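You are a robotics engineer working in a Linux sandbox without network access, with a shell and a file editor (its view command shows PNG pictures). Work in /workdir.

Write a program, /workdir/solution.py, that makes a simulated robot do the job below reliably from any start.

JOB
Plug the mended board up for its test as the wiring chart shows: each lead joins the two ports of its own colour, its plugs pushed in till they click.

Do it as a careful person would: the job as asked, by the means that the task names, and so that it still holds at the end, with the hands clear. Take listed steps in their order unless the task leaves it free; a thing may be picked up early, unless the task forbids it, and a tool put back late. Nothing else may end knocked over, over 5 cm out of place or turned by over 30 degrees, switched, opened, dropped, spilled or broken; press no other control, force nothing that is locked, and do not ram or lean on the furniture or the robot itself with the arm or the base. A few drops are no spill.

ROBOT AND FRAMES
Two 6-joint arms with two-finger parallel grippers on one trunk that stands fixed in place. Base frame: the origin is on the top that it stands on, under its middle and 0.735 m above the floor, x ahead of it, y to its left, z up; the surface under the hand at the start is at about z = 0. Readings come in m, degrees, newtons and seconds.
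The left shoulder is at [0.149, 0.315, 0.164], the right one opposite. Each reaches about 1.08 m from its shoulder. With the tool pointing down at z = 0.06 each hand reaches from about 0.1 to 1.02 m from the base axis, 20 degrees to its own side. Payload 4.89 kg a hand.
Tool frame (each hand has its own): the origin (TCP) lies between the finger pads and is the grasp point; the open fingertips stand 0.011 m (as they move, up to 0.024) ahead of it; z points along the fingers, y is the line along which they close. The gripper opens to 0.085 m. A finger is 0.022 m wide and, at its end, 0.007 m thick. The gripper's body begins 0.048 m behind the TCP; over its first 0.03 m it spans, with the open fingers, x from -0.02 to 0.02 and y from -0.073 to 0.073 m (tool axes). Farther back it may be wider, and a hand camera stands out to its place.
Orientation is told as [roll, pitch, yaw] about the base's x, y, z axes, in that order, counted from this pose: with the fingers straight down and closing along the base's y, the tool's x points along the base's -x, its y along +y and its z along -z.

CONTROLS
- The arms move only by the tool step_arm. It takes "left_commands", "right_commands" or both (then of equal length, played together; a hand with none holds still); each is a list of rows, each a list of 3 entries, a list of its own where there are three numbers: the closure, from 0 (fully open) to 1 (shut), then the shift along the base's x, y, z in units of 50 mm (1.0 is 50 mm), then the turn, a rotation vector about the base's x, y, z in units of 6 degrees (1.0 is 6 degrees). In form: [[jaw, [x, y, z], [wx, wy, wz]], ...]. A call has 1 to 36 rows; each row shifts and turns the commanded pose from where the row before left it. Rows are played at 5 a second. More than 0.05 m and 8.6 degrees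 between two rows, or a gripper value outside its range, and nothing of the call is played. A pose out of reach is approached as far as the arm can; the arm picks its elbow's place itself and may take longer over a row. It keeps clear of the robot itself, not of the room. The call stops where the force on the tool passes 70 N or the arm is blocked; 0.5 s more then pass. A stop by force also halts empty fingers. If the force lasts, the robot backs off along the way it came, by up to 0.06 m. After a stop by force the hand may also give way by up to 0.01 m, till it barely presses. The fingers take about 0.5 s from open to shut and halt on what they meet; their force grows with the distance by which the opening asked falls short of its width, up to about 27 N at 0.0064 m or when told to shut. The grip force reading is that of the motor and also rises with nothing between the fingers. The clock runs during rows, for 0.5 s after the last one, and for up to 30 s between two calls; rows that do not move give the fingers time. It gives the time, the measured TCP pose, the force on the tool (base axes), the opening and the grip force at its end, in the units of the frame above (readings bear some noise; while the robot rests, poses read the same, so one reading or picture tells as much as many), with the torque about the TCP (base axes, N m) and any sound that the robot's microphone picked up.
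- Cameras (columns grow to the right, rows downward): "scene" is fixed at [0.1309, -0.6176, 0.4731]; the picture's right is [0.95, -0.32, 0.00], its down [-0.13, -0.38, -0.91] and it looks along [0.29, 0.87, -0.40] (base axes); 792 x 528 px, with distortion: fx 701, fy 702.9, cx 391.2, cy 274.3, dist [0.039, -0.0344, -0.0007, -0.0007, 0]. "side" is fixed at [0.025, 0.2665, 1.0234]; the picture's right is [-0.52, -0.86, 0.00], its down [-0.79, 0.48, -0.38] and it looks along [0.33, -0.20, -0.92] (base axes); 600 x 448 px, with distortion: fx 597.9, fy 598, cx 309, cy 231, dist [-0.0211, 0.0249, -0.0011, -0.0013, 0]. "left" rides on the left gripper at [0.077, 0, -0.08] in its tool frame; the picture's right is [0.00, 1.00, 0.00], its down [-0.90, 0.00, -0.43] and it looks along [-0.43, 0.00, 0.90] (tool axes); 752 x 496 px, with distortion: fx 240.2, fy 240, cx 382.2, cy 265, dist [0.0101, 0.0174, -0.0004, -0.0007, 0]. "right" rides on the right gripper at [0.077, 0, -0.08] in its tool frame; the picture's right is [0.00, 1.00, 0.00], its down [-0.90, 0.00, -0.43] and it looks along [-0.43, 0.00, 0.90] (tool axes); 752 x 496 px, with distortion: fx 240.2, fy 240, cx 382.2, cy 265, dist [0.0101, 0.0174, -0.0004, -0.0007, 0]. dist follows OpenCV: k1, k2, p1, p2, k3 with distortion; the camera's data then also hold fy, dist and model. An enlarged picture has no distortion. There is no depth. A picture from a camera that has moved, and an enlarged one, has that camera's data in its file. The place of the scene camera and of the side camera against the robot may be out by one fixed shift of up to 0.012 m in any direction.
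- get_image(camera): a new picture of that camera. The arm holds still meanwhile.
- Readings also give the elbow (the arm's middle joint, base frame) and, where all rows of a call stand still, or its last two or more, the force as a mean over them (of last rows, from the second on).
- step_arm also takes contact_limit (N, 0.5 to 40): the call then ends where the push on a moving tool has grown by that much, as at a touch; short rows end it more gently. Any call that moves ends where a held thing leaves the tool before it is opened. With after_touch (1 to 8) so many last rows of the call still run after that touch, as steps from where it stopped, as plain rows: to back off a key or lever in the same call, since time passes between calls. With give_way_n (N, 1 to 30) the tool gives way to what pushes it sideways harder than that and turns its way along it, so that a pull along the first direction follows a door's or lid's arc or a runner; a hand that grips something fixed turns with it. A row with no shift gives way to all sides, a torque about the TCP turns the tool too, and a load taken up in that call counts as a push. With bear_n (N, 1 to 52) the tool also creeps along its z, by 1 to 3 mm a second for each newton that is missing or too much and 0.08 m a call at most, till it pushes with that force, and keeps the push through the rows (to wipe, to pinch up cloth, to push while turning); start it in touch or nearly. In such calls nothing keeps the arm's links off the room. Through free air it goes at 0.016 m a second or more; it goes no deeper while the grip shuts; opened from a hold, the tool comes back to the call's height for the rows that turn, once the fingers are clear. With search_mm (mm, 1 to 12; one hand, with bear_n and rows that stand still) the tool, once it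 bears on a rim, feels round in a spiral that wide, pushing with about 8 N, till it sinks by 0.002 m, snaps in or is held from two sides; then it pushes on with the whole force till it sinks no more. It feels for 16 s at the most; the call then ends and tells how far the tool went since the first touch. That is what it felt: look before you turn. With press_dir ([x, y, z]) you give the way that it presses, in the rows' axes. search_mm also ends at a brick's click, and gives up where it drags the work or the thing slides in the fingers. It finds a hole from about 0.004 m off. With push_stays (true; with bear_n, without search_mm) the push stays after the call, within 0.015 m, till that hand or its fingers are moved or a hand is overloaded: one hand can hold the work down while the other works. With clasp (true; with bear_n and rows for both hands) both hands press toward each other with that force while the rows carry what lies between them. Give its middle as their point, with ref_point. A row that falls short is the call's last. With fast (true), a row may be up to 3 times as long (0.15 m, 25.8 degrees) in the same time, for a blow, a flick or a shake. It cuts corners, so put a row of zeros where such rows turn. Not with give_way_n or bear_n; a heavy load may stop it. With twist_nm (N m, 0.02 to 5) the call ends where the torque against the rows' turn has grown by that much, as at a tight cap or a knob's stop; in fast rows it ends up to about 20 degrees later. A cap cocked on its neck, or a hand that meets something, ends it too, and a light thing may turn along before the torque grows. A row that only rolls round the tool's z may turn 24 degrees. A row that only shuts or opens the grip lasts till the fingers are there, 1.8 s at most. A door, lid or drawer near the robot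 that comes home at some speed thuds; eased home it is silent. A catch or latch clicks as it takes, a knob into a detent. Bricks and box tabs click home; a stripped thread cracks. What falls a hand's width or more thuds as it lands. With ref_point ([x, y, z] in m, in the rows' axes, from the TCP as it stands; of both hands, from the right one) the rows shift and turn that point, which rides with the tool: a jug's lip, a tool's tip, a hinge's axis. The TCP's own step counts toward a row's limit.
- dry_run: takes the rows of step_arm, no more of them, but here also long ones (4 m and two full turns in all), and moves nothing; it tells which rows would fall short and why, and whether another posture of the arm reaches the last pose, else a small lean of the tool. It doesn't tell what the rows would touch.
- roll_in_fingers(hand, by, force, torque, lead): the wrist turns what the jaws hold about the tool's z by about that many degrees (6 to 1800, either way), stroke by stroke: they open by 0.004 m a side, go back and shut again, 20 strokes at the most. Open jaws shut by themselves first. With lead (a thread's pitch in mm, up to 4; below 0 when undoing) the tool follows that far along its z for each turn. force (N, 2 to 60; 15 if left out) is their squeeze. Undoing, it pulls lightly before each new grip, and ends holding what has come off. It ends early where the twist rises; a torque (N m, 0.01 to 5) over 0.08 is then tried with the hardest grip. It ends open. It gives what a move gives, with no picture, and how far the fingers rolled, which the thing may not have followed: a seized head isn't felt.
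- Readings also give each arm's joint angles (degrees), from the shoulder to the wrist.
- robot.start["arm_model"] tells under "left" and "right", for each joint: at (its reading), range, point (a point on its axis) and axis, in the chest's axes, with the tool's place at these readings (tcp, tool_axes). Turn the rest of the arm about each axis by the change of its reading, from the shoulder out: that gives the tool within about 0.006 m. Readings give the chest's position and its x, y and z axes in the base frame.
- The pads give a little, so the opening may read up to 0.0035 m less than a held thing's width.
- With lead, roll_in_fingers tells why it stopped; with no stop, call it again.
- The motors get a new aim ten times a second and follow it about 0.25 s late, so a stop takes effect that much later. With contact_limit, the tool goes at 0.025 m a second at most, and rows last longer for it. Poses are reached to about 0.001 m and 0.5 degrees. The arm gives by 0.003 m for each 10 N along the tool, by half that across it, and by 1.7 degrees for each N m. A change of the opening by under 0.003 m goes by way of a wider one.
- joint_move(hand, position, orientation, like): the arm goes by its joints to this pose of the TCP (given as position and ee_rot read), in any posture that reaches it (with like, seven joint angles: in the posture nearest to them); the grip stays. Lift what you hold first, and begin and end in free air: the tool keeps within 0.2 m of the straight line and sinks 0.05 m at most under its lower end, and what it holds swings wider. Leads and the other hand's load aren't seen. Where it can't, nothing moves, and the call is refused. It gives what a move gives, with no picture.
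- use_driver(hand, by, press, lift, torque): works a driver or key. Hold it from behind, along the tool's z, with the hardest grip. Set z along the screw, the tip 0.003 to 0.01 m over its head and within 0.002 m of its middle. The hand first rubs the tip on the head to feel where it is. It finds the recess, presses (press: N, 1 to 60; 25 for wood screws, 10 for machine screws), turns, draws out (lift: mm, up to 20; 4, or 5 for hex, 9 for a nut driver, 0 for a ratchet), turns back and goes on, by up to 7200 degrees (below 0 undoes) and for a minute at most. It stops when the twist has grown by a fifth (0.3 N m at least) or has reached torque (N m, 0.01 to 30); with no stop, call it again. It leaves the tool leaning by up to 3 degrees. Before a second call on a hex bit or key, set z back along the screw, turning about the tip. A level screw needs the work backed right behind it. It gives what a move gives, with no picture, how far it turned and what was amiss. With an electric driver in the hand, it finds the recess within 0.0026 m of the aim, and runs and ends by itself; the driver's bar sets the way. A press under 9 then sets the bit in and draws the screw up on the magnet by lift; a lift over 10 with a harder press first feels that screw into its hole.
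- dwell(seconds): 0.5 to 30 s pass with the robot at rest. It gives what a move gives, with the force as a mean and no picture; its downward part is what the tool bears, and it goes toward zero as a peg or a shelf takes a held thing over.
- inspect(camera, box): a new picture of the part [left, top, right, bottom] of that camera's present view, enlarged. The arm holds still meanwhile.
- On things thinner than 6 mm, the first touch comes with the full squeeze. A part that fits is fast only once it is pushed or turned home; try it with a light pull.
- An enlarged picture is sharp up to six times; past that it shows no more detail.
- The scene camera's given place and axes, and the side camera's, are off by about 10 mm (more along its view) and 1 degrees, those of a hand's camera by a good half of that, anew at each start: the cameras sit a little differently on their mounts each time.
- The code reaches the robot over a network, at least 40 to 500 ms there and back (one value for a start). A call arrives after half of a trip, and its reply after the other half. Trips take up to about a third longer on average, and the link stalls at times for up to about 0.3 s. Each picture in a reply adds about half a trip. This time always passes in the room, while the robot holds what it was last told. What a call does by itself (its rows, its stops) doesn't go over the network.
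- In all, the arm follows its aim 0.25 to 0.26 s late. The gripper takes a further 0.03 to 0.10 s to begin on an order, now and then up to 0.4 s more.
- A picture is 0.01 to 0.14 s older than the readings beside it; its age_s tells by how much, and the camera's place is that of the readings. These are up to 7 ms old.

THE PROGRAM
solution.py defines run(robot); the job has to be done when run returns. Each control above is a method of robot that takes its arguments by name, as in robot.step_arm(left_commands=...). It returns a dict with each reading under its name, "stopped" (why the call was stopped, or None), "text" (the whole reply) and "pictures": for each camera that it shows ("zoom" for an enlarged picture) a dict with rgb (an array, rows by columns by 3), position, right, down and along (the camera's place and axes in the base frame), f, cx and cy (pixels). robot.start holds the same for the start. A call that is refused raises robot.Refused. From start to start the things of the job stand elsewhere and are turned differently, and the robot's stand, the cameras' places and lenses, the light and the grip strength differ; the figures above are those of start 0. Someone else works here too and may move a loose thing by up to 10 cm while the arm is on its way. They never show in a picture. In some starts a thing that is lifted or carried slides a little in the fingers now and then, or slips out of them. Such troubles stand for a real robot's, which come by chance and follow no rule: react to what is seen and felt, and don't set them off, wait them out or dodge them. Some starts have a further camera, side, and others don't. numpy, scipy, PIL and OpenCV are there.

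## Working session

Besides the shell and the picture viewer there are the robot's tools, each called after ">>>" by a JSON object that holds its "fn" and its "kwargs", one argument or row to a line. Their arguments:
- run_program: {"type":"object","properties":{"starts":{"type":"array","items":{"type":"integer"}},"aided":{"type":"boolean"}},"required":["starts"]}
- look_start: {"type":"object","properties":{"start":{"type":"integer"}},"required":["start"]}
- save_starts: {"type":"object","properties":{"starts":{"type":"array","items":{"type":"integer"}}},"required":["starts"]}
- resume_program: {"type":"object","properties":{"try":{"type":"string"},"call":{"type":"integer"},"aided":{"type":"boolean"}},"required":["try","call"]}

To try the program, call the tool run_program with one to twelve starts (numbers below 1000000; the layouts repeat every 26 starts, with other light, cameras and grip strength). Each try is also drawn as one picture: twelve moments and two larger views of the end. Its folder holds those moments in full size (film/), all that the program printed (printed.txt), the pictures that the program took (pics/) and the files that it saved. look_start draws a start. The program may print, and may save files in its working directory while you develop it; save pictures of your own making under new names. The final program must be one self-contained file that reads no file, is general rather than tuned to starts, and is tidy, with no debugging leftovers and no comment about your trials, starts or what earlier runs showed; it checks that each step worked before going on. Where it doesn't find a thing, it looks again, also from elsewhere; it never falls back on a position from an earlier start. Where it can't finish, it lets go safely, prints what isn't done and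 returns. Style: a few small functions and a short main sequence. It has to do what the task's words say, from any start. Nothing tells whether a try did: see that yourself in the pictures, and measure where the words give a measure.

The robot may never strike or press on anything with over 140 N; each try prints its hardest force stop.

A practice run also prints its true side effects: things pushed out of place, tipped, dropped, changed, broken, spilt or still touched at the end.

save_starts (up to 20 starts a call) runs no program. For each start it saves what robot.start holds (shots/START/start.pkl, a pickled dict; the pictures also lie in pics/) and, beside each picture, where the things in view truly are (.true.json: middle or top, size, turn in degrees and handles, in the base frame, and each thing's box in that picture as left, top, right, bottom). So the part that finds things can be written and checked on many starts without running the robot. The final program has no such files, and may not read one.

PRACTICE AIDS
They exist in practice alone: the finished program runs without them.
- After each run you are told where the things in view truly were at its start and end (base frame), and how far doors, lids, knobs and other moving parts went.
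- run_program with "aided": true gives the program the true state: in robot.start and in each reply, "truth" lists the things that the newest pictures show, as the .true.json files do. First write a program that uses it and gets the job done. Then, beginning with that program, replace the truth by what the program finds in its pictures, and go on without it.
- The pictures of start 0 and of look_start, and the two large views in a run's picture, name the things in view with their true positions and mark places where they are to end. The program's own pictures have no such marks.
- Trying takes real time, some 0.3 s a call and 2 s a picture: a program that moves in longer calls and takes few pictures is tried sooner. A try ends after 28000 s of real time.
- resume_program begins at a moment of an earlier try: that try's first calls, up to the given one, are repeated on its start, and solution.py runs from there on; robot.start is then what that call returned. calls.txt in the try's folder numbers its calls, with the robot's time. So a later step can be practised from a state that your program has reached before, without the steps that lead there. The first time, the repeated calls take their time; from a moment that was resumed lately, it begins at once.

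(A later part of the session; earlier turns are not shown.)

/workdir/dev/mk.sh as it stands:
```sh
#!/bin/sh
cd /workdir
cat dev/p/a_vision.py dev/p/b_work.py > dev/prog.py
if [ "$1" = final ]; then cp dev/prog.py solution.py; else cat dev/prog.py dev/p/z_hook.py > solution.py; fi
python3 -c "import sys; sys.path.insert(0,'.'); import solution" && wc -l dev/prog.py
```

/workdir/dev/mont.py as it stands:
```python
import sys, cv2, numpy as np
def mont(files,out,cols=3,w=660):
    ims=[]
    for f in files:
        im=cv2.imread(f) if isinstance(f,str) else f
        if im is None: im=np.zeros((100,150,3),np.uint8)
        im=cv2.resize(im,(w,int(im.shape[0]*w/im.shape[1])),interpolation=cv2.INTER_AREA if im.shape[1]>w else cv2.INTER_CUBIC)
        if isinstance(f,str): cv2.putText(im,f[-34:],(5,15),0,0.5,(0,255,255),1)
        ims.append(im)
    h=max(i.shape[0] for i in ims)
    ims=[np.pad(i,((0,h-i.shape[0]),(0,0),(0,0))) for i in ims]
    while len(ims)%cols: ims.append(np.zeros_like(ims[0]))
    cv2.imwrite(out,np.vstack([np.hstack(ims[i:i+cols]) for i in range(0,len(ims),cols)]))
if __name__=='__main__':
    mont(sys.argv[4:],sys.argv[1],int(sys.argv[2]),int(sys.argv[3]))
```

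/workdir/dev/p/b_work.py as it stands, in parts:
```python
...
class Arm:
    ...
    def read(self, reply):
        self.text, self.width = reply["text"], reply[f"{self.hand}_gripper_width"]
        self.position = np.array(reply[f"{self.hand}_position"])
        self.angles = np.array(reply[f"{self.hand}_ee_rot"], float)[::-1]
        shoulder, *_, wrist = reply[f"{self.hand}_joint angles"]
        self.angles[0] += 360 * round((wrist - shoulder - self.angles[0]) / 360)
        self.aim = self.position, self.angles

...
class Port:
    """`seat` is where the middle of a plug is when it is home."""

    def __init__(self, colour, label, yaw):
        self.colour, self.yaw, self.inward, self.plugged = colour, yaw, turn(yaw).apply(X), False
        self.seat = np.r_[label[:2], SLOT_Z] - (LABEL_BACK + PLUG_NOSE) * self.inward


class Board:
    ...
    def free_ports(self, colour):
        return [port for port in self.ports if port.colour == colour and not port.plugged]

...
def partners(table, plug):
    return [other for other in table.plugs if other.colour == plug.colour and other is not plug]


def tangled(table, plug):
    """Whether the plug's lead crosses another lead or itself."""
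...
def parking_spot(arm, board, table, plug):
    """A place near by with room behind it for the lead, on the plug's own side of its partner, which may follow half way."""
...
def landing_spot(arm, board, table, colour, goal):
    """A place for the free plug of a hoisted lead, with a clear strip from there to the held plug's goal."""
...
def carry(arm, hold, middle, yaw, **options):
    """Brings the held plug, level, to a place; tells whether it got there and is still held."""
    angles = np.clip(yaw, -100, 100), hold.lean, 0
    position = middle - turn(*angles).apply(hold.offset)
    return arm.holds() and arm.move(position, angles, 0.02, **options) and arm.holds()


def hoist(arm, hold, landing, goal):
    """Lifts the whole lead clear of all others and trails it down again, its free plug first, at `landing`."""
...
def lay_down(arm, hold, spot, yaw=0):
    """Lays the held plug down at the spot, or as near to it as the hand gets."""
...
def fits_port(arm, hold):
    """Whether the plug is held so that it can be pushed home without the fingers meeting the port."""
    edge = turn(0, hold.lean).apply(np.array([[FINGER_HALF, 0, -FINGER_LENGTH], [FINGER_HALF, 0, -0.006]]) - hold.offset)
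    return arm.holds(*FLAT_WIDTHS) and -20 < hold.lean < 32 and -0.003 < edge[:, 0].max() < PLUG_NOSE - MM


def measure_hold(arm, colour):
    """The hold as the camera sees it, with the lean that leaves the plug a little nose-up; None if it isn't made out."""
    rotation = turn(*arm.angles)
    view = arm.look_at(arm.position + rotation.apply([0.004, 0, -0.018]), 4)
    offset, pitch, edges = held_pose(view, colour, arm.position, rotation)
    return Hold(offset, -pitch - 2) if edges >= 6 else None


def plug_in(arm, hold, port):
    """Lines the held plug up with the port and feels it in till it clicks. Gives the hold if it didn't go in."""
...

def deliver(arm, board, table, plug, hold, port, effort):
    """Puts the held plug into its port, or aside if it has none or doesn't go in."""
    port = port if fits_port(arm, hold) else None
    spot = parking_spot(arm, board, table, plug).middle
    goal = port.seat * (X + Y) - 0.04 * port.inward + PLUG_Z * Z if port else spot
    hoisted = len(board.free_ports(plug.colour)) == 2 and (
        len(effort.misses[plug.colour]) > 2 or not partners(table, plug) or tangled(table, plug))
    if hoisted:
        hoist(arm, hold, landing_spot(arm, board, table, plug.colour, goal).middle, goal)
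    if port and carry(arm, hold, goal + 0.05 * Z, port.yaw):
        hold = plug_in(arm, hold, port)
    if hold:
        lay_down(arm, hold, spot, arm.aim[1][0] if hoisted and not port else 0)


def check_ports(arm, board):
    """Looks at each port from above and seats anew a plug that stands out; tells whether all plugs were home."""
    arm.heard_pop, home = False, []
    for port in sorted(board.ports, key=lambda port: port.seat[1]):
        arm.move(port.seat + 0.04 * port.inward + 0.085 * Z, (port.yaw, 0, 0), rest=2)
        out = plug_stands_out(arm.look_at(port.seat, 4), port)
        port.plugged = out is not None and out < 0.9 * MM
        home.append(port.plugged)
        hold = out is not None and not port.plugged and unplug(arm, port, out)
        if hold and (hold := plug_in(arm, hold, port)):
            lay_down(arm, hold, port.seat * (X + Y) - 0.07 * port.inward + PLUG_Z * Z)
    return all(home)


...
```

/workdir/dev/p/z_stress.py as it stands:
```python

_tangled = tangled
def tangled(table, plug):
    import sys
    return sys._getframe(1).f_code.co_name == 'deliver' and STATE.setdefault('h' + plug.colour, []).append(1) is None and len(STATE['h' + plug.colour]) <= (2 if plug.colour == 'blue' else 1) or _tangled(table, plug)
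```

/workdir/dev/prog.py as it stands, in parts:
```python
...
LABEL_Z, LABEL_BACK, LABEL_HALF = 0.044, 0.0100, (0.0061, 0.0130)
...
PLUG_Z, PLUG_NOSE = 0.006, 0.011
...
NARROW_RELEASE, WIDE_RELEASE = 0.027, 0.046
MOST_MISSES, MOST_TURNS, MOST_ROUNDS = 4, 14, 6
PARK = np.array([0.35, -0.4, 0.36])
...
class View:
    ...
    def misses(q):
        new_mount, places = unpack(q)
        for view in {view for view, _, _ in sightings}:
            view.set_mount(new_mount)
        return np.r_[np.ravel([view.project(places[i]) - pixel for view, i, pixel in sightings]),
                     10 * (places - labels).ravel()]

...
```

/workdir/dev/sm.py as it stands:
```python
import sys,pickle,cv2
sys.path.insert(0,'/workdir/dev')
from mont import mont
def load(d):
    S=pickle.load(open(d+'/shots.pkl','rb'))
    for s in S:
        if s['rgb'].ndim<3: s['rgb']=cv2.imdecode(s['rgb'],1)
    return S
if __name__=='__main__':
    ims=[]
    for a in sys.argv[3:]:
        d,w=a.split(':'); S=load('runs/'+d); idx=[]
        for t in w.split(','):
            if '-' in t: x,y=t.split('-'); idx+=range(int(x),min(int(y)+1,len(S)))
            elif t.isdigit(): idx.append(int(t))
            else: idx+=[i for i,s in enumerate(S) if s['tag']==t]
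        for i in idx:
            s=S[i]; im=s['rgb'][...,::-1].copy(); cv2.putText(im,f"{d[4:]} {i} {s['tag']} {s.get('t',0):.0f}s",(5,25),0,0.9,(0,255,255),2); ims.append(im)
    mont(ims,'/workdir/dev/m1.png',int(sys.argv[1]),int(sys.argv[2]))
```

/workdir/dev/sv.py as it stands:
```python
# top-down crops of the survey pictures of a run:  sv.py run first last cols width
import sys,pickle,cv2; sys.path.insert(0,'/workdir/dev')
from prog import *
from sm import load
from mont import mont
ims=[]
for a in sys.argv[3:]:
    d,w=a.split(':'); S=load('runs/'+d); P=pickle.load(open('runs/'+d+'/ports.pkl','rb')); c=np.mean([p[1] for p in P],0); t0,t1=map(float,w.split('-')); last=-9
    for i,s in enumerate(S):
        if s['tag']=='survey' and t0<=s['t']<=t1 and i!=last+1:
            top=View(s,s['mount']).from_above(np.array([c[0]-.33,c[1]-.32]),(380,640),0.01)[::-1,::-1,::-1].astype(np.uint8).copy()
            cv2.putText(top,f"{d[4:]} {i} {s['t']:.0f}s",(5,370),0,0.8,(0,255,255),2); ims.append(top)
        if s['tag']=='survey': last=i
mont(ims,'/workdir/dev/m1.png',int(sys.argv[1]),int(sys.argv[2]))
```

>>> {"fn": "run_program", "kwargs": {
  "starts": [27,28,31,34,36,39,41,77],
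  "aided": true
}}

```text
start 27: the program ran to its end; ended at 496 s after 252 calls; force stops 0; side effects: none; picture: runs/028_start27/film.png
truly, at the start (base frame, m): blue lead middle [0.271, 0.096, 0.003]; blue plug middle [0.367, 0.126, 0.006], turned -87.0 degrees; blue plug middle [0.37, 0.075, 0.006], turned -87.0 degrees; green lead middle [0.223, 0.346, 0.003]; green plug middle [0.298, 0.414, 0.006], turned -62.0 degrees; green plug middle [0.322, 0.368, 0.006], turned -62.0 degrees; yellow lead middle [0.301, -0.13, 0.003]; yellow plug middle [0.389, -0.081, 0.006], turned -76.0 degrees; yellow plug middle [0.402, -0.132, 0.006], turned -76.0 degrees; red lead middle [0.293, 0.212, 0.003]; red plug middle [0.394, 0.221, 0.006], turned -99.0 degrees; red plug middle [0.386, 0.17, 0.006], turned -99.0 degrees; red scrap tray middle [0.37, 0.595, 0.014], turned -90.0 degrees; new copper stator middle [0.46, 0.715, 0.019], turned -90.0 degrees; wiring chart middle [0.649, 0.153, 0.133], turned -90.0 degrees; burnt stator middle [0.285, 0.715, 0.019], turned -90.0 degrees
truly, at the end (base frame, m): blue lead middle [0.363, 0.35, 0.029]; blue plug middle [0.429, 0.425, 0.032], turned 90.0 degrees; blue plug middle [0.429, 0.236, 0.032], turned 90.0 degrees; green lead middle [0.336, 0.256, 0.016]; green plug middle [0.429, 0.32, 0.032], turned -90.0 degrees; green plug middle [0.429, 0.192, 0.032], turned -90.0 degrees; yellow lead middle [0.361, 0.075, 0.018]; yellow plug middle [0.429, 0.148, 0.032], turned -90.0 degrees; yellow plug middle [0.429, 0.02, 0.032], turned -90.0 degrees; red lead middle [0.35, 0.016, 0.033]; red plug middle [0.429, -0.085, 0.032], turned -90.0 degrees; red plug middle [0.429, 0.104, 0.032],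 turned -90.0 degrees; wiring chart middle [0.649, 0.153, 0.133], turned -90.0 degrees; white block capacitor middle [0.375, -0.32, 0.018], turned -90.0 degrees; finned heat sink middle [0.265, -0.305, 0.02], turned -90.0 degrees; blue parts carrier middle [0.32, -0.285, 0.005], turned -90.0 degrees
All four leads are plugged in.

start 28: the program ran to its end; ended at 432 s after 225 calls; force stops 0; side effects: none; picture: runs/028_start28/film.png
truly, at the start (base frame, m): blue lead middle [0.283, 0.191, 0.003]; blue plug middle [0.38, 0.22, 0.006], turned -88.0 degrees; blue plug middle [0.382, 0.168, 0.006], turned -88.0 degrees; green lead middle [0.268, 0.429, 0.003]; green plug middle [0.367, 0.412, 0.006], turned -115.0 degrees; green plug middle [0.345, 0.365, 0.006], turned -115.0 degrees; yellow lead middle [0.238, 0.05, 0.003]; yellow plug middle [0.339, 0.06, 0.006], turned -99.0 degrees; yellow plug middle [0.33, 0.009, 0.006], turned -99.0 degrees; red lead middle [0.25, 0.334, 0.003]; red plug middle [0.345, 0.302, 0.006], turned -124.0 degrees; red plug middle [0.317, 0.259, 0.006], turned -124.0 degrees; red scrap tray middle [0.37, 0.645, 0.014], turned -90.0 degrees; new copper stator middle [0.46, 0.765, 0.019], turned -90.0 degrees; burnt stator middle [0.285, 0.765, 0.019], turned -90.0 degrees; blue relay middle [0.375, -0.2, 0.014], turned -90.0 degrees
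truly, at the end (base frame, m): blue lead middle [0.362, 0.4, 0.029]; blue plug middle [0.429, 0.475, 0.032], turned 90.0 degrees; blue plug middle [0.429, 0.286, 0.032], turned 90.0 degrees; green lead middle [0.337, 0.305, 0.015]; green plug middle [0.429, 0.37, 0.032], turned -90.0 degrees; green plug middle [0.429, 0.242, 0.032], turned -90.0 degrees; yellow lead middle [0.337, 0.136, 0.015]; yellow plug middle [0.429, 0.198, 0.032], turned -90.0 degrees; yellow plug middle [0.429, 0.07, 0.032], turned -90.0 degrees; red lead middle [0.359, 0.06, 0.027]; red plug middle [0.429, -0.035, 0.032], turned -90.0 degrees; red plug middle [0.429, 0.154, 0.032], turned -89.0 degrees; wiring chart middle [0.646, 0.252, 0.133], turned -89.0 degrees; white block capacitor middle [0.375, -0.27, 0.018], turned -90.0 degrees; power board leaflet middle [0.599, -0.44, 0.133], turned -90.0 degrees; finned heat sink middle [0.265, -0.255, 0.02], turned -90.0 degrees
All four leads are plugged in.

start 31: the program ran to its end; ended at 389 s after 228 calls; force stops 0; side effects: none; picture: runs/028_start31/film.png
truly, at the start (base frame, m): blue lead middle [0.274, 0.069, 0.003]; blue plug middle [0.37, 0.112, 0.006], turned -78.0 degrees; blue plug middle [0.369, 0.064, 0.006], turned -74.0 degrees; green lead middle [0.234, 0.319, 0.004]; green plug middle [0.325, 0.352, 0.006], turned -86.0 degrees; green plug middle [0.336, 0.307, 0.006], turned -86.0 degrees; yellow lead middle [0.303, -0.022, 0.003]; yellow plug middle [0.401, -0.003, 0.006], turned -95.0 degrees; yellow plug middle [0.4, -0.052, 0.006], turned -95.0 degrees; red lead middle [0.291, 0.258, 0.003]; red plug middle [0.391, 0.259, 0.006], turned -106.0 degrees; red plug middle [0.38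, 0.208, 0.006], turned -105.0 degrees; red scrap tray middle [0.37, 0.595, 0.014], turned -90.0 degrees; wiring chart middle [0.645, 0.166, 0.133], turned -88.0 degrees; new copper stator middle [0.46, 0.715, 0.019], turned -90.0 degrees; burnt stator middle [0.285, 0.715, 0.019], turned -90.0 degrees
truly, at the end (base frame, m): blue lead middle [0.361, 0.346, 0.029]; blue plug middle [0.429, 0.236, 0.032], turned -90.0 degrees; blue plug middle [0.429, 0.425, 0.032], turned -90.0 degrees; green lead middle [0.351, 0.258, 0.02]; green plug middle [0.429, 0.32, 0.032], turned 90.0 degrees; green plug middle [0.429, 0.192, 0.032], turned 90.0 degrees; yellow lead middle [0.337, 0.085, 0.015]; yellow plug middle [0.429, 0.148, 0.032], turned -90.0 degrees; yellow plug middle [0.429, 0.02, 0.032], turned -90.0 degrees; red lead middle [0.356, 0.01, 0.027]; red plug middle [0.429, -0.085, 0.032], turned -90.0 degrees; red plug middle [0.429, 0.104, 0.032], turned -89.0 degrees; wiring chart middle [0.645, 0.166, 0.133], turned -88.0 degrees; white block capacitor middle [0.375, -0.32, 0.018], turned -90.0 degrees; finned heat sink middle [0.265, -0.305, 0.02], turned -90.0 degrees; blue parts carrier middle [0.32, -0.285, 0.005], turned -90.0 degrees
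All four leads are plugged in.

start 34: the program ran to its end; ended at 518 s after 238 calls; force stops 0; side effects: none; picture: runs/028_start34/film.png
truly, at the start (base frame, m): blue lead middle [0.215, 0.103, 0.003]; blue plug middle [0.313, 0.129, 0.006], turned -90.0 degrees; blue plug middle [0.313, 0.077, 0.006], turned -90.0 degrees; green lead middle [0.26, 0.441, 0.003]; green plug middle [0.361, 0.446, 0.006], turned -103.0 degrees; green plug middle [0.35, 0.395, 0.006], turned -103.0 degrees; yellow lead middle [0.196, -0.032, 0.003]; yellow plug middle [0.287, 0.013, 0.006], turned -78.0 degrees; yellow plug middle [0.297, -0.038, 0.006], turned -78.0 degrees; red lead middle [0.249, 0.198, 0.003]; red plug middle [0.346, 0.227, 0.006], turned -88.0 degrees; red plug middle [0.348, 0.175, 0.006], turned -88.0 degrees; wiring chart middle [0.598, 0.147, 0.133], turned -89.0 degrees; red scrap tray middle [0.32, 0.595, 0.014], turned -90.0 degrees; new copper stator middle [0.41, 0.715, 0.019], turned -90.0 degrees; blue relay middle [0.325, -0.25, 0.014], turned -90.0 degrees
truly, at the end (base frame, m): blue lead middle [0.306, 0.335, 0.033]; blue plug middle [0.379, 0.425, 0.032], turned 90.0 degrees; blue plug middle [0.379, 0.236, 0.032], turned 90.0 degrees; green lead middle [0.287, 0.256, 0.014]; green plug middle [0.379, 0.32, 0.032], turned -90.0 degrees; green plug middle [0.379, 0.192, 0.032], turned -90.0 degrees; yellow lead middle [0.286, 0.085, 0.015]; yellow plug middle [0.379, 0.148, 0.032], turned -90.0 degrees; yellow plug middle [0.379, 0.02, 0.033], turned -90.0 degrees; red lead middle [0.307, 0.009, 0.032]; red plug middle [0.379, 0.104, 0.032], turned 90.0 degrees; red plug middle [0.379, -0.085, 0.032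], turned 90.0 degrees; wiring chart middle [0.598, 0.147, 0.133], turned -89.0 degrees; power board leaflet middle [0.549, -0.49, 0.133], turned -90.0 degrees; white block capacitor middle [0.325, -0.32, 0.018], turned -90.0 degrees; blue relay middle [0.325, -0.25, 0.014], turned -90.0 degrees
All four leads are plugged in.

start 36: the program ran to its end; ended at 437 s after 256 calls; force stops 0; side effects: none; picture: runs/028_start36/film.png
truly, at the start (base frame, m): blue lead middle [0.263, 0.126, 0.003]; blue plug middle [0.361, 0.152, 0.006], turned -90.0 degrees; blue plug middle [0.361, 0.1, 0.006], turned -90.0 degrees; green lead middle [0.245, 0.392, 0.003]; green plug middle [0.341, 0.424, 0.006], turned -87.0 degrees; green plug middle [0.344, 0.372, 0.006], turned -87.0 degrees; yellow lead middle [0.22, 0.013, 0.003]; yellow plug middle [0.321, 0.022, 0.006], turned -100.0 degrees; yellow plug middle [0.312, -0.029, 0.006], turned -100.0 degrees; red lead middle [0.227, 0.248, 0.003]; red plug middle [0.325, 0.223, 0.006], turned -119.0 degrees; red plug middle [0.3, 0.178, 0.006], turned -119.0 degrees; wiring chart middle [0.593, 0.17, 0.133], turned -90.0 degrees; red scrap tray middle [0.32, 0.595, 0.014], turned -90.0 degrees; new copper stator middle [0.41, 0.715, 0.019], turned -90.0 degrees; blue relay middle [0.325, -0.25, 0.014], turned -90.0 degrees
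truly, at the end (base frame, m): blue lead middle [0.316, 0.34, 0.021]; blue plug middle [0.379, 0.425, 0.032], turned -90.0 degrees; blue plug middle [0.379, 0.236, 0.032], turned -90.0 degrees; green lead middle [0.287, 0.256, 0.015]; green plug middle [0.379, 0.32, 0.032], turned -90.0 degrees; green plug middle [0.379, 0.192, 0.032], turned -90.0 degrees; yellow lead middle [0.287, 0.087, 0.015]; yellow plug middle [0.379, 0.148, 0.032], turned -90.0 degrees; yellow plug middle [0.379, 0.02, 0.032], turned -90.0 degrees; red lead middle [0.306, 0.01, 0.027]; red plug middle [0.379, -0.085, 0.032], turned -90.0 degrees; red plug middle [0.379, 0.104, 0.032], turned -89.0 degrees; wiring chart middle [0.593, 0.17, 0.133], turned -90.0 degrees; white block capacitor middle [0.325, -0.32, 0.018], turned -90.0 degrees; power board leaflet middle [0.549, -0.49, 0.133], turned -90.0 degrees; blue relay middle [0.325, -0.25, 0.014], turned -90.0 degrees
All four leads are plugged in.

start 39: the program ran to its end; ended at 402 s after 214 calls; force stops 0; side effects: none; picture: runs/028_start39/film.png
truly, at the start (base frame, m): blue lead middle [0.236, 0.136, 0.003]; blue plug middle [0.336, 0.141, 0.006], turned -102.0 degrees; blue plug middle [0.326, 0.091, 0.006], turned -102.0 degrees; green lead middle [0.242, 0.387, 0.003]; green plug middle [0.337, 0.421, 0.006], turned -86.0 degrees; green plug middle [0.341, 0.369, 0.006], turned -86.0 degrees; yellow lead middle [0.251, -0.017, 0.003]; yellow plug middle [0.35, 0.006, 0.006], turned -92.0 degrees; yellow plug middle [0.348, -0.046, 0.006], turned -92.0 degrees; red lead middle [0.281, 0.279, 0.003]; red plug middle [0.375, 0.316, 0.006], turned -83.0 degrees; red plug middle [0.381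, 0.265, 0.006], turned -83.0 degrees; wiring chart middle [0.646, 0.156, 0.133], turned -89.0 degrees; red scrap tray middle [0.37, 0.595, 0.014], turned -90.0 degrees; new copper stator middle [0.46, 0.715, 0.019], turned -90.0 degrees; burnt stator middle [0.285, 0.715, 0.019], turned -90.0 degrees
truly, at the end (base frame, m): blue lead middle [0.362, 0.352, 0.028]; blue plug middle [0.429, 0.425, 0.032], turned 90.0 degrees; blue plug middle [0.429, 0.236, 0.032], turned 90.0 degrees; green lead middle [0.337, 0.255, 0.015]; green plug middle [0.429, 0.32, 0.032], turned -90.0 degrees; green plug middle [0.429, 0.192, 0.032], turned -90.0 degrees; yellow lead middle [0.336, 0.085, 0.015]; yellow plug middle [0.429, 0.148, 0.032], turned -90.0 degrees; yellow plug middle [0.429, 0.02, 0.032], turned -90.0 degrees; red lead middle [0.356, 0.01, 0.027]; red plug middle [0.429, -0.085, 0.032], turned -90.0 degrees; red plug middle [0.429, 0.104, 0.032], turned -90.0 degrees; wiring chart middle [0.646, 0.156, 0.133], turned -89.0 degrees; white block capacitor middle [0.375, -0.32, 0.018], turned -90.0 degrees; finned heat sink middle [0.265, -0.305, 0.02], turned -90.0 degrees; blue parts carrier middle [0.32, -0.285, 0.005], turned -90.0 degrees
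All four leads are plugged in.

start 41: the program ran to its end; ended at 821 s after 504 calls; force stops 0; side effects: none; picture: runs/028_start41/film.png
truly, at the start (base frame, m): blue lead middle [0.235, 0.053, 0.003]; blue plug middle [0.309, 0.122, 0.006], turned -61.0 degrees; blue plug middle [0.334, 0.077, 0.006], turned -61.0 degrees; green lead middle [0.229, 0.287, 0.003]; green plug middle [0.31, 0.348, 0.006], turned -67.0 degrees; green plug middle [0.329, 0.299, 0.006], turned -69.0 degrees; yellow lead middle [0.183, -0.037, 0.003]; yellow plug middle [0.281, -0.011, 0.006], turned -90.0 degrees; yellow plug middle [0.281, -0.063, 0.006], turned -90.0 degrees; red lead middle [0.257, 0.215, 0.003]; red plug middle [0.35, 0.254, 0.006], turned -84.0 degrees; red plug middle [0.358, 0.203, 0.006], turned -82.0 degrees; red scrap tray middle [0.32, 0.595, 0.014], turned -90.0 degrees; new copper stator middle [0.41, 0.715, 0.019], turned -90.0 degrees; wiring chart middle [0.6, 0.162, 0.133], turned -91.0 degrees; burnt stator middle [0.235, 0.715, 0.019], turned -90.0 degrees
truly, at the end (base frame, m): blue lead middle [0.266, 0.146, 0.02]; blue plug middle [0.199, 0.076, 0.009], turned -80.0 degrees; blue plug middle [0.379, 0.236, 0.032], turned -90.0 degrees; green lead middle [0.287, 0.256, 0.014]; green plug middle [0.379, 0.32, 0.032], turned -90.0 degrees; green plug middle [0.379, 0.192, 0.032], turned -90.0 degrees; yellow lead middle [0.286, 0.085, 0.015]; yellow plug middle [0.379, 0.148, 0.032], turned -89.0 degrees; yellow plug middle [0.379, 0.02, 0.032], turned -90.0 degrees; red lead middle [0.317, -0.014, 0.026]; red plug middle [0.379, -0.085, 0.032], turned -90.0 degrees; red plug middle [0.379, 0.104, 0.032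], turned -90.0 degrees; wiring chart middle [0.6, 0.162, 0.133], turned -91.0 degrees; white block capacitor middle [0.325, -0.32, 0.018], turned -90.0 degrees; power board leaflet middle [0.549, -0.49, 0.133], turned -90.0 degrees; finned heat sink middle [0.215, -0.305, 0.02], turned -90.0 degrees
Not done: not plugged in at both ends: blue.

start 77: the program ran to its end; ended at 518 s after 250 calls; force stops 0; side effects: none; picture: runs/028_start77/film.png
truly, at the start (base frame, m): blue lead middle [0.202, 0.185, 0.004]; blue plug middle [0.302, 0.198, 0.007], turned -100.0 degrees; blue plug middle [0.291, 0.122, 0.006], turned -113.0 degrees; green lead middle [0.277, 0.31, 0.003]; green plug middle [0.37, 0.303, 0.006], turned -97.0 degrees; green plug middle [0.364, 0.251, 0.006], turned -97.0 degrees; yellow lead middle [0.211, -0.022, 0.003]; yellow plug middle [0.307, -0.055, 0.006], turned -124.0 degrees; yellow plug middle [0.278, -0.098, 0.006], turned -124.0 degrees; red lead middle [0.216, 0.181, 0.005]; red plug middle [0.274, 0.264, 0.006], turned -52.0 degrees; red plug middle [0.307, 0.226, 0.006], turned -49.0 degrees; red scrap tray middle [0.32, 0.595, 0.014], turned -90.0 degrees; wiring chart middle [0.595, 0.251, 0.133], turned -90.0 degrees; new copper stator middle [0.41, 0.715, 0.019], turned -90.0 degrees; burnt stator middle [0.235, 0.715, 0.019], turned -90.0 degrees
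truly, at the end (base frame, m): blue lead middle [0.317, 0.34, 0.019]; blue plug middle [0.379, 0.425, 0.032], turned -90.0 degrees; blue plug middle [0.379, 0.236, 0.032], turned -90.0 degrees; green lead middle [0.289, 0.269, 0.015]; green plug middle [0.379, 0.32, 0.032], turned -90.0 degrees; green plug middle [0.379, 0.192, 0.032], turned -90.0 degrees; yellow lead middle [0.286, 0.086, 0.015]; yellow plug middle [0.379, 0.148, 0.032], turned -90.0 degrees; yellow plug middle [0.379, 0.02, 0.032], turned -91.0 degrees; red lead middle [0.322, -0.004, 0.02]; red plug middle [0.379, -0.085, 0.032], turned -90.0 degrees; red plug middle [0.379, 0.104, 0.032], turned -90.0 degrees; wiring chart middle [0.595, 0.251, 0.133], turned -90.0 degrees; power board leaflet middle [0.549, -0.49, 0.133], turned -90.0 degrees; white block capacitor middle [0.325, -0.32, 0.018], turned -90.0 degrees; finned heat sink middle [0.215, -0.305, 0.02], turned -90.0 degrees
All four leads are plugged in.
```

```bash
cd /workdir; python3 dev/sum.py 028
```

```text
028_start27  b^!stop r^!stop Y^. Y(-5,0,27)[yaw127]!stop<n10,p10> R^. R. g[lean25]^ G. G. B^<n9,p-13> B<n10,p-7>++++++++
028_start28  b^ Y^. Y. R^. R(-3,0,27)!stop!miss@220 R(-5,0,27)[lean25]!stop<n10,p-23> G^. G. B[yaw124]^<n10,p-7> B.++++++++
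028_start31  b^ Y^. Y. R^. R. g^ G. G. B^. B.++++++++
028_start34  b^ r^ Y^. Y. R[yaw-164]!stop^. R<n10,p-8> G^. G. B[yaw-216]^<n10,p-10> B.++++++++
028_start36  b^!stop Y^. Y. R^. R. G^. G. B^. B[yaw-148].++++++++
028_start39  b^!stop Y^. Y. R^. R. G^. G. B^<n10,p-15> B.++++++++
028_start41  b^ b^!stop Y^<n10,p-12> Y. R^. R[yaw126]. g^ G. G. B[yaw-226]<n10,p7> B[yaw-154]<n5,p14>!fail@411 B(-10,0,34)[lean25]!roll+!miss@449 B(-3,0,34)!stop B[lean25]!stop!reach!roll+!miss@497 B!pop[unplug]^. B!roll-!miss@563 B(-3,0,34)[lean25]!roll+!miss@588 B(-10,0,27)!stop B(-5,0,27)[lean25]!roll+!miss@638 B!pop[unplug]^. B(-5,0,27)!roll-!miss@703 NONE+++++++ None NONE+++++++ None NONE+++++++ None NONE+++++++ None NONE+++++++ None NONE+++++++ None
028_start77  b^ Y^. Y. r^!stop R^. R[yaw-129]. G^. G. B!roll-!miss@408 B(-3,0,34)^. B[yaw-170].++++++++
```

```bash
cd /workdir && awk '{match($0,/(t=|mv )[0-9]+/); t=substr($0,RSTART+2,RLENGTH-2)+0; if (t>=380) print}' runs/028_start41/log.txt | grep -E "choose_grip|held_pose|roll_over| l (2[3-6]|7) .* 0\.0(0|1|2)|hoist|lay_down" | cut -c1-175 | head -60; python3 - <<'EOF'
import sys; sys.path.insert(0,'/workdir/dev')
from sm import load
S=load('runs/028_start41'); print([(i,s['tag'][:4],round(s['t'])) for i,s in enumerate(S) if 370<s['t']<720])
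EOF
```

```text
choose_grip t=391.9 b(0.195,0.027,-154|1.29) (-5, 0, 0, 34, 0) true ('b', [0.194, 0.027, 0.011], 206.0, 61) [0.4s]
    mv 398.0 l 23 [0.2015 0.028  0.0658] [-154.8, -0.1, -0.1] 0.0337 [-1.0, 0.1, -0.7]
    mv 403.4 l 7 [0.2004 0.0289 0.0261] [-154.6, -0.1, -0.1] 0.018 [-0.2, -0.5, 0.7]
    mv 410.1 l 23 [0.3317 0.4238 0.0742] [0.0, 0.2, 0.4] 0.018 [0.3, -1.1, 0.4]
held_pose t=411.3 [-1.1  0.  -2. ] 14.3 n=5 true (array([  6.6,   0.3, -15.1]), (0.0, 62)) [0.2s]
lay_down t=423.4 [0.1693 0.0993 0.006 ] [0.0s]
choose_grip t=428.4 b(0.229,0.110,-37|1.09) (-10, 0, 0, 34, 25) true ('b', [0.228, 0.111, 0.013], 56.0, 107) [0.2s]
    mv 437.0 l 7 [0.2251 0.113  0.0266] [-37.1, 25.2, 0.0] 0.0118 [-1.0, -0.1, 3.0]
roll_over t=449.6 1 [0.0s]
choose_grip t=455.2 b(0.236,0.132,-44|1.10) (-3, 0, 0, 34, 0) true ('b', [0.234, 0.133, 0.01], 103.0, 93) [0.2s]
    mv 465.1 l 7 [0.2323 0.1342 0.0245] [-43.4, -0.1, 0.3] 0.0122 [-0.3, -0.8, 0.3]
    mv 469.2 l 7 [0.1665 0.1295 0.0643] [-0.2, 0.3, -0.2] 0.0122 [1.0, 0.9, -0.1]
lay_down t=475.0 [0.1693 0.1293 0.006 ] [0.0s]
choose_grip t=480.0 b(0.181,0.230,-90|1.07) (-5, -3, 0, 34, 25) true ('b', [0.18, 0.232, 0.009], 50.0, 90) [0.2s]
    mv 491.1 l 7 [0.179  0.23   0.0323] [-89.9, 25.5, -0.1] 0.012 [-0.3, -0.8, 6.1]
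roll_over t=497.9 1 [0.0s]
    mv 511.0 l 7 [0.3719 0.2359 0.0508] [0.0, 0.0, 0.0] 0.018 [0.3, -1.1, 0.2]
hoist t=527.0 True [0.1693 0.0493 0.006 ] [0.3382 0.2354 0.006 ] [0.0s]
    mv 529.0 l 7 [0.3317 0.2361 0.0736] [-0.1, -0.1, -0.1] 0.018 [0.5, 0.0, -0.5]
held_pose t=530.2 [  6.1  -0.3 -18.2] 0.3 n=10 true (array([  7.1,  -0.4, -19. ]), (0.0, 91)) [0.3s]
choose_grip t=543.6 b(0.207,0.071,-12|1.08) (-5, -3, 0, 34, 0) true ('b', [0.206, 0.072, 0.009], -3.0, 90) [0.3s]
    mv 551.5 l 7 [0.2015 0.0692 0.0248] [-12.1, -0.2, 0.0] 0.012 [-0.3, -0.1, 0.2]
roll_over t=563.5 -1 [0.0s]
choose_grip t=568.3 b(0.200,0.070,-24|1.07) (-3, 0, 0, 34, 25) true ('b', [0.198, 0.071, 0.009], -24.0, 90) [0.3s]
    mv 576.7 l 7 [0.2027 0.0687 0.0271] [-24.3, 24.8, 0.0] 0.0121 [0.1, -0.5, -0.2]
roll_over t=588.7 1 [0.0s]
choose_grip t=594.9 b(0.208,0.091,-24|1.09) (-10, -3, 0, 27, 0) true ('b', [0.206, 0.092, 0.009], 138.0, 90) [0.2s]
    mv 604.1 l 7 [0.1968 0.0933 0.0288] [-23.4, -0.1, 0.1] 0.0119 [-0.1, 0.2, 1.3]
lay_down t=613.7 [0.1693 0.0993 0.006 ] [0.0s]
choose_grip t=618.5 b(0.172,0.116,-24|1.07) (-5, -3, 0, 27, 25) true ('b', [0.17, 0.118, 0.009], 161.0, 90) [0.3s]
    mv 626.7 l 7 [0.1715 0.1148 0.027 ] [-24.7, 25.0, 0.0] 0.0122 [0.1, 0.5, -0.1]
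roll_over t=638.7 1 [0.0s]
    mv 650.9 l 7 [0.3727 0.2358 0.0493] [0.1, 0.0, 0.0] 0.0178 [-0.7, 0.9, 0.1]
hoist t=666.9 True [0.1693 0.0493 0.006 ] [0.3382 0.2354 0.006 ] [0.0s]
    mv 668.9 l 7 [0.331  0.2351 0.072 ] [0.3, -0.3, 0.0] 0.0178 [-0.3, 0.6, -0.1]
held_pose t=670.1 [  5.4  -0.2 -16.9] 0.3 n=10 true (array([  6.2,  -0.2, -17.1]), (0.0, 91)) [0.3s]
choose_grip t=683.7 b(0.205,0.072,-2|1.07) (-5, -3, 0, 27, 0) true ('b', [0.203, 0.073, 0.009], 9.0, 90) [0.3s]
    mv 691.2 l 7 [0.2016 0.0689 0.025 ] [-2.6, 0.0, 0.1] 0.0119 [0.2, 0.7, 0.4]
    mv 702.1 l 25 [0.1998 0.0481 0.0246] [-2.5, 0.0, 0.1] 0.0 [-0.3, -0.1, -0.7]
roll_over t=703.3 -1 [0.0s]
[(35, 'meas', 378), (36, 'surv', 389), (37, 'take', 392), (38, 'meas', 411), (39, 'surv', 426), (40, 'take', 428), (41, 'surv', 452), (42, 'take', 455), (43, 'surv', 477), (44, 'take', 480), (45, 'surv', 502), (46, 'meas', 530), (47, 'surv', 541), (48, 'take', 544), (49, 'surv', 566), (50, 'take', 568), (51, 'surv', 592), (52, 'take', 595), (53, 'surv', 616), (54, 'take', 618), (55, 'surv', 641), (56, 'meas', 670), (57, 'surv', 681), (58, 'take', 684), (59, 'surv', 706), (60, 'chec', 708), (61, 'chec', 711), (62, 'chec', 712), (63, 'chec', 714), (64, 'chec', 716), (65, 'chec', 718), (66, 'chec', 719)]
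```

```bash
cd /workdir && python3 dev/sv.py 6 320 028_start41:340-720
```

```text
(no output)
```

View /workdir/dev/m1.png

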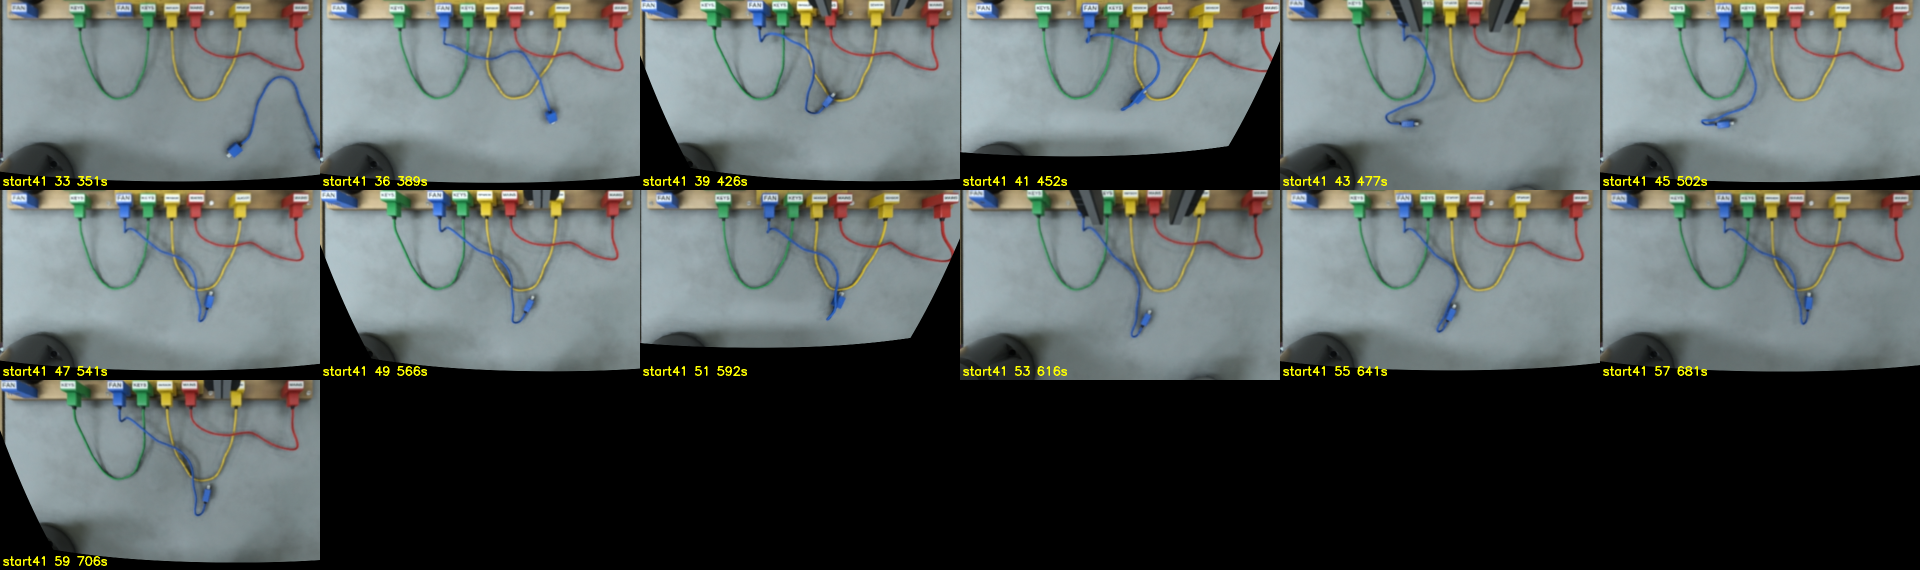

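```bash
cd /workdir && python3 - <<'EOF'
p='dev/p/b_work.py'; s=open(p).read()
def rep(a,b):
    global s
    assert s.count(a)==1,(a,s.count(a)); s=s.replace(a,b)
def cut(a,b,new):
    global s
    i=s.index(a); j=s.index(b,i); s=s[:i]+new+s[j:]
rep('''    """`seat` is where the middle of a plug is when it is home."""''','''    """`seat` is where the middle of a plug is when it is home, `front` a place on the table just before that."""''')
rep('''(LABEL_BACK + PLUG_NOSE) * self.inward
''','''(LABEL_BACK + PLUG_NOSE) * self.inward
        self.front = np.r_[self.seat[:2], PLUG_Z] - 0.04 * self.inward
''')
cut("def deliver(","def check_ports(",'''def deliver(arm, board, table, plug, hold, port, effort):
    """Puts the held plug into its port, or aside if it has none; if it doesn't go in, lays it down for a new grip."""
    goal = port.front if port else parking_spot(arm, board, table, plug).middle
    hoisted = len(board.free_ports(plug.colour)) == 2 and (
        len(effort.misses[plug.colour]) > 2 or not partners(table, plug) or tangled(table, plug))
    if hoisted:
        hoist(arm, hold, landing_spot(arm, board, table, plug.colour, goal).middle, goal)
    if port and fits_port(arm, hold) and carry(arm, hold, goal + 0.05 * Z, port.yaw):
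        hold = plug_in(arm, hold, port)
    if hold:
        lay_down(arm, hold, goal, arm.aim[1][0] if hoisted and not port else 0)


''')
rep("lay_down(arm, hold, port.seat * (X + Y) - 0.07 * port.inward + PLUG_Z * Z)","lay_down(arm, hold, port.front)")
rep("if edges >= 6 else","if edges >= 7 else")
open(p,'w').write(s)
p='dev/p/a_vision.py'; s=open(p).read()
rep("= 4, 14, 6","= 6, 20, 6")
open(p,'w').write(s)
EOF
dev/mk.sh; cat dev/prog.py dev/p/z_hook.py dev/p/z_stress.py > solution.py
```

```text
811 dev/prog.py
```

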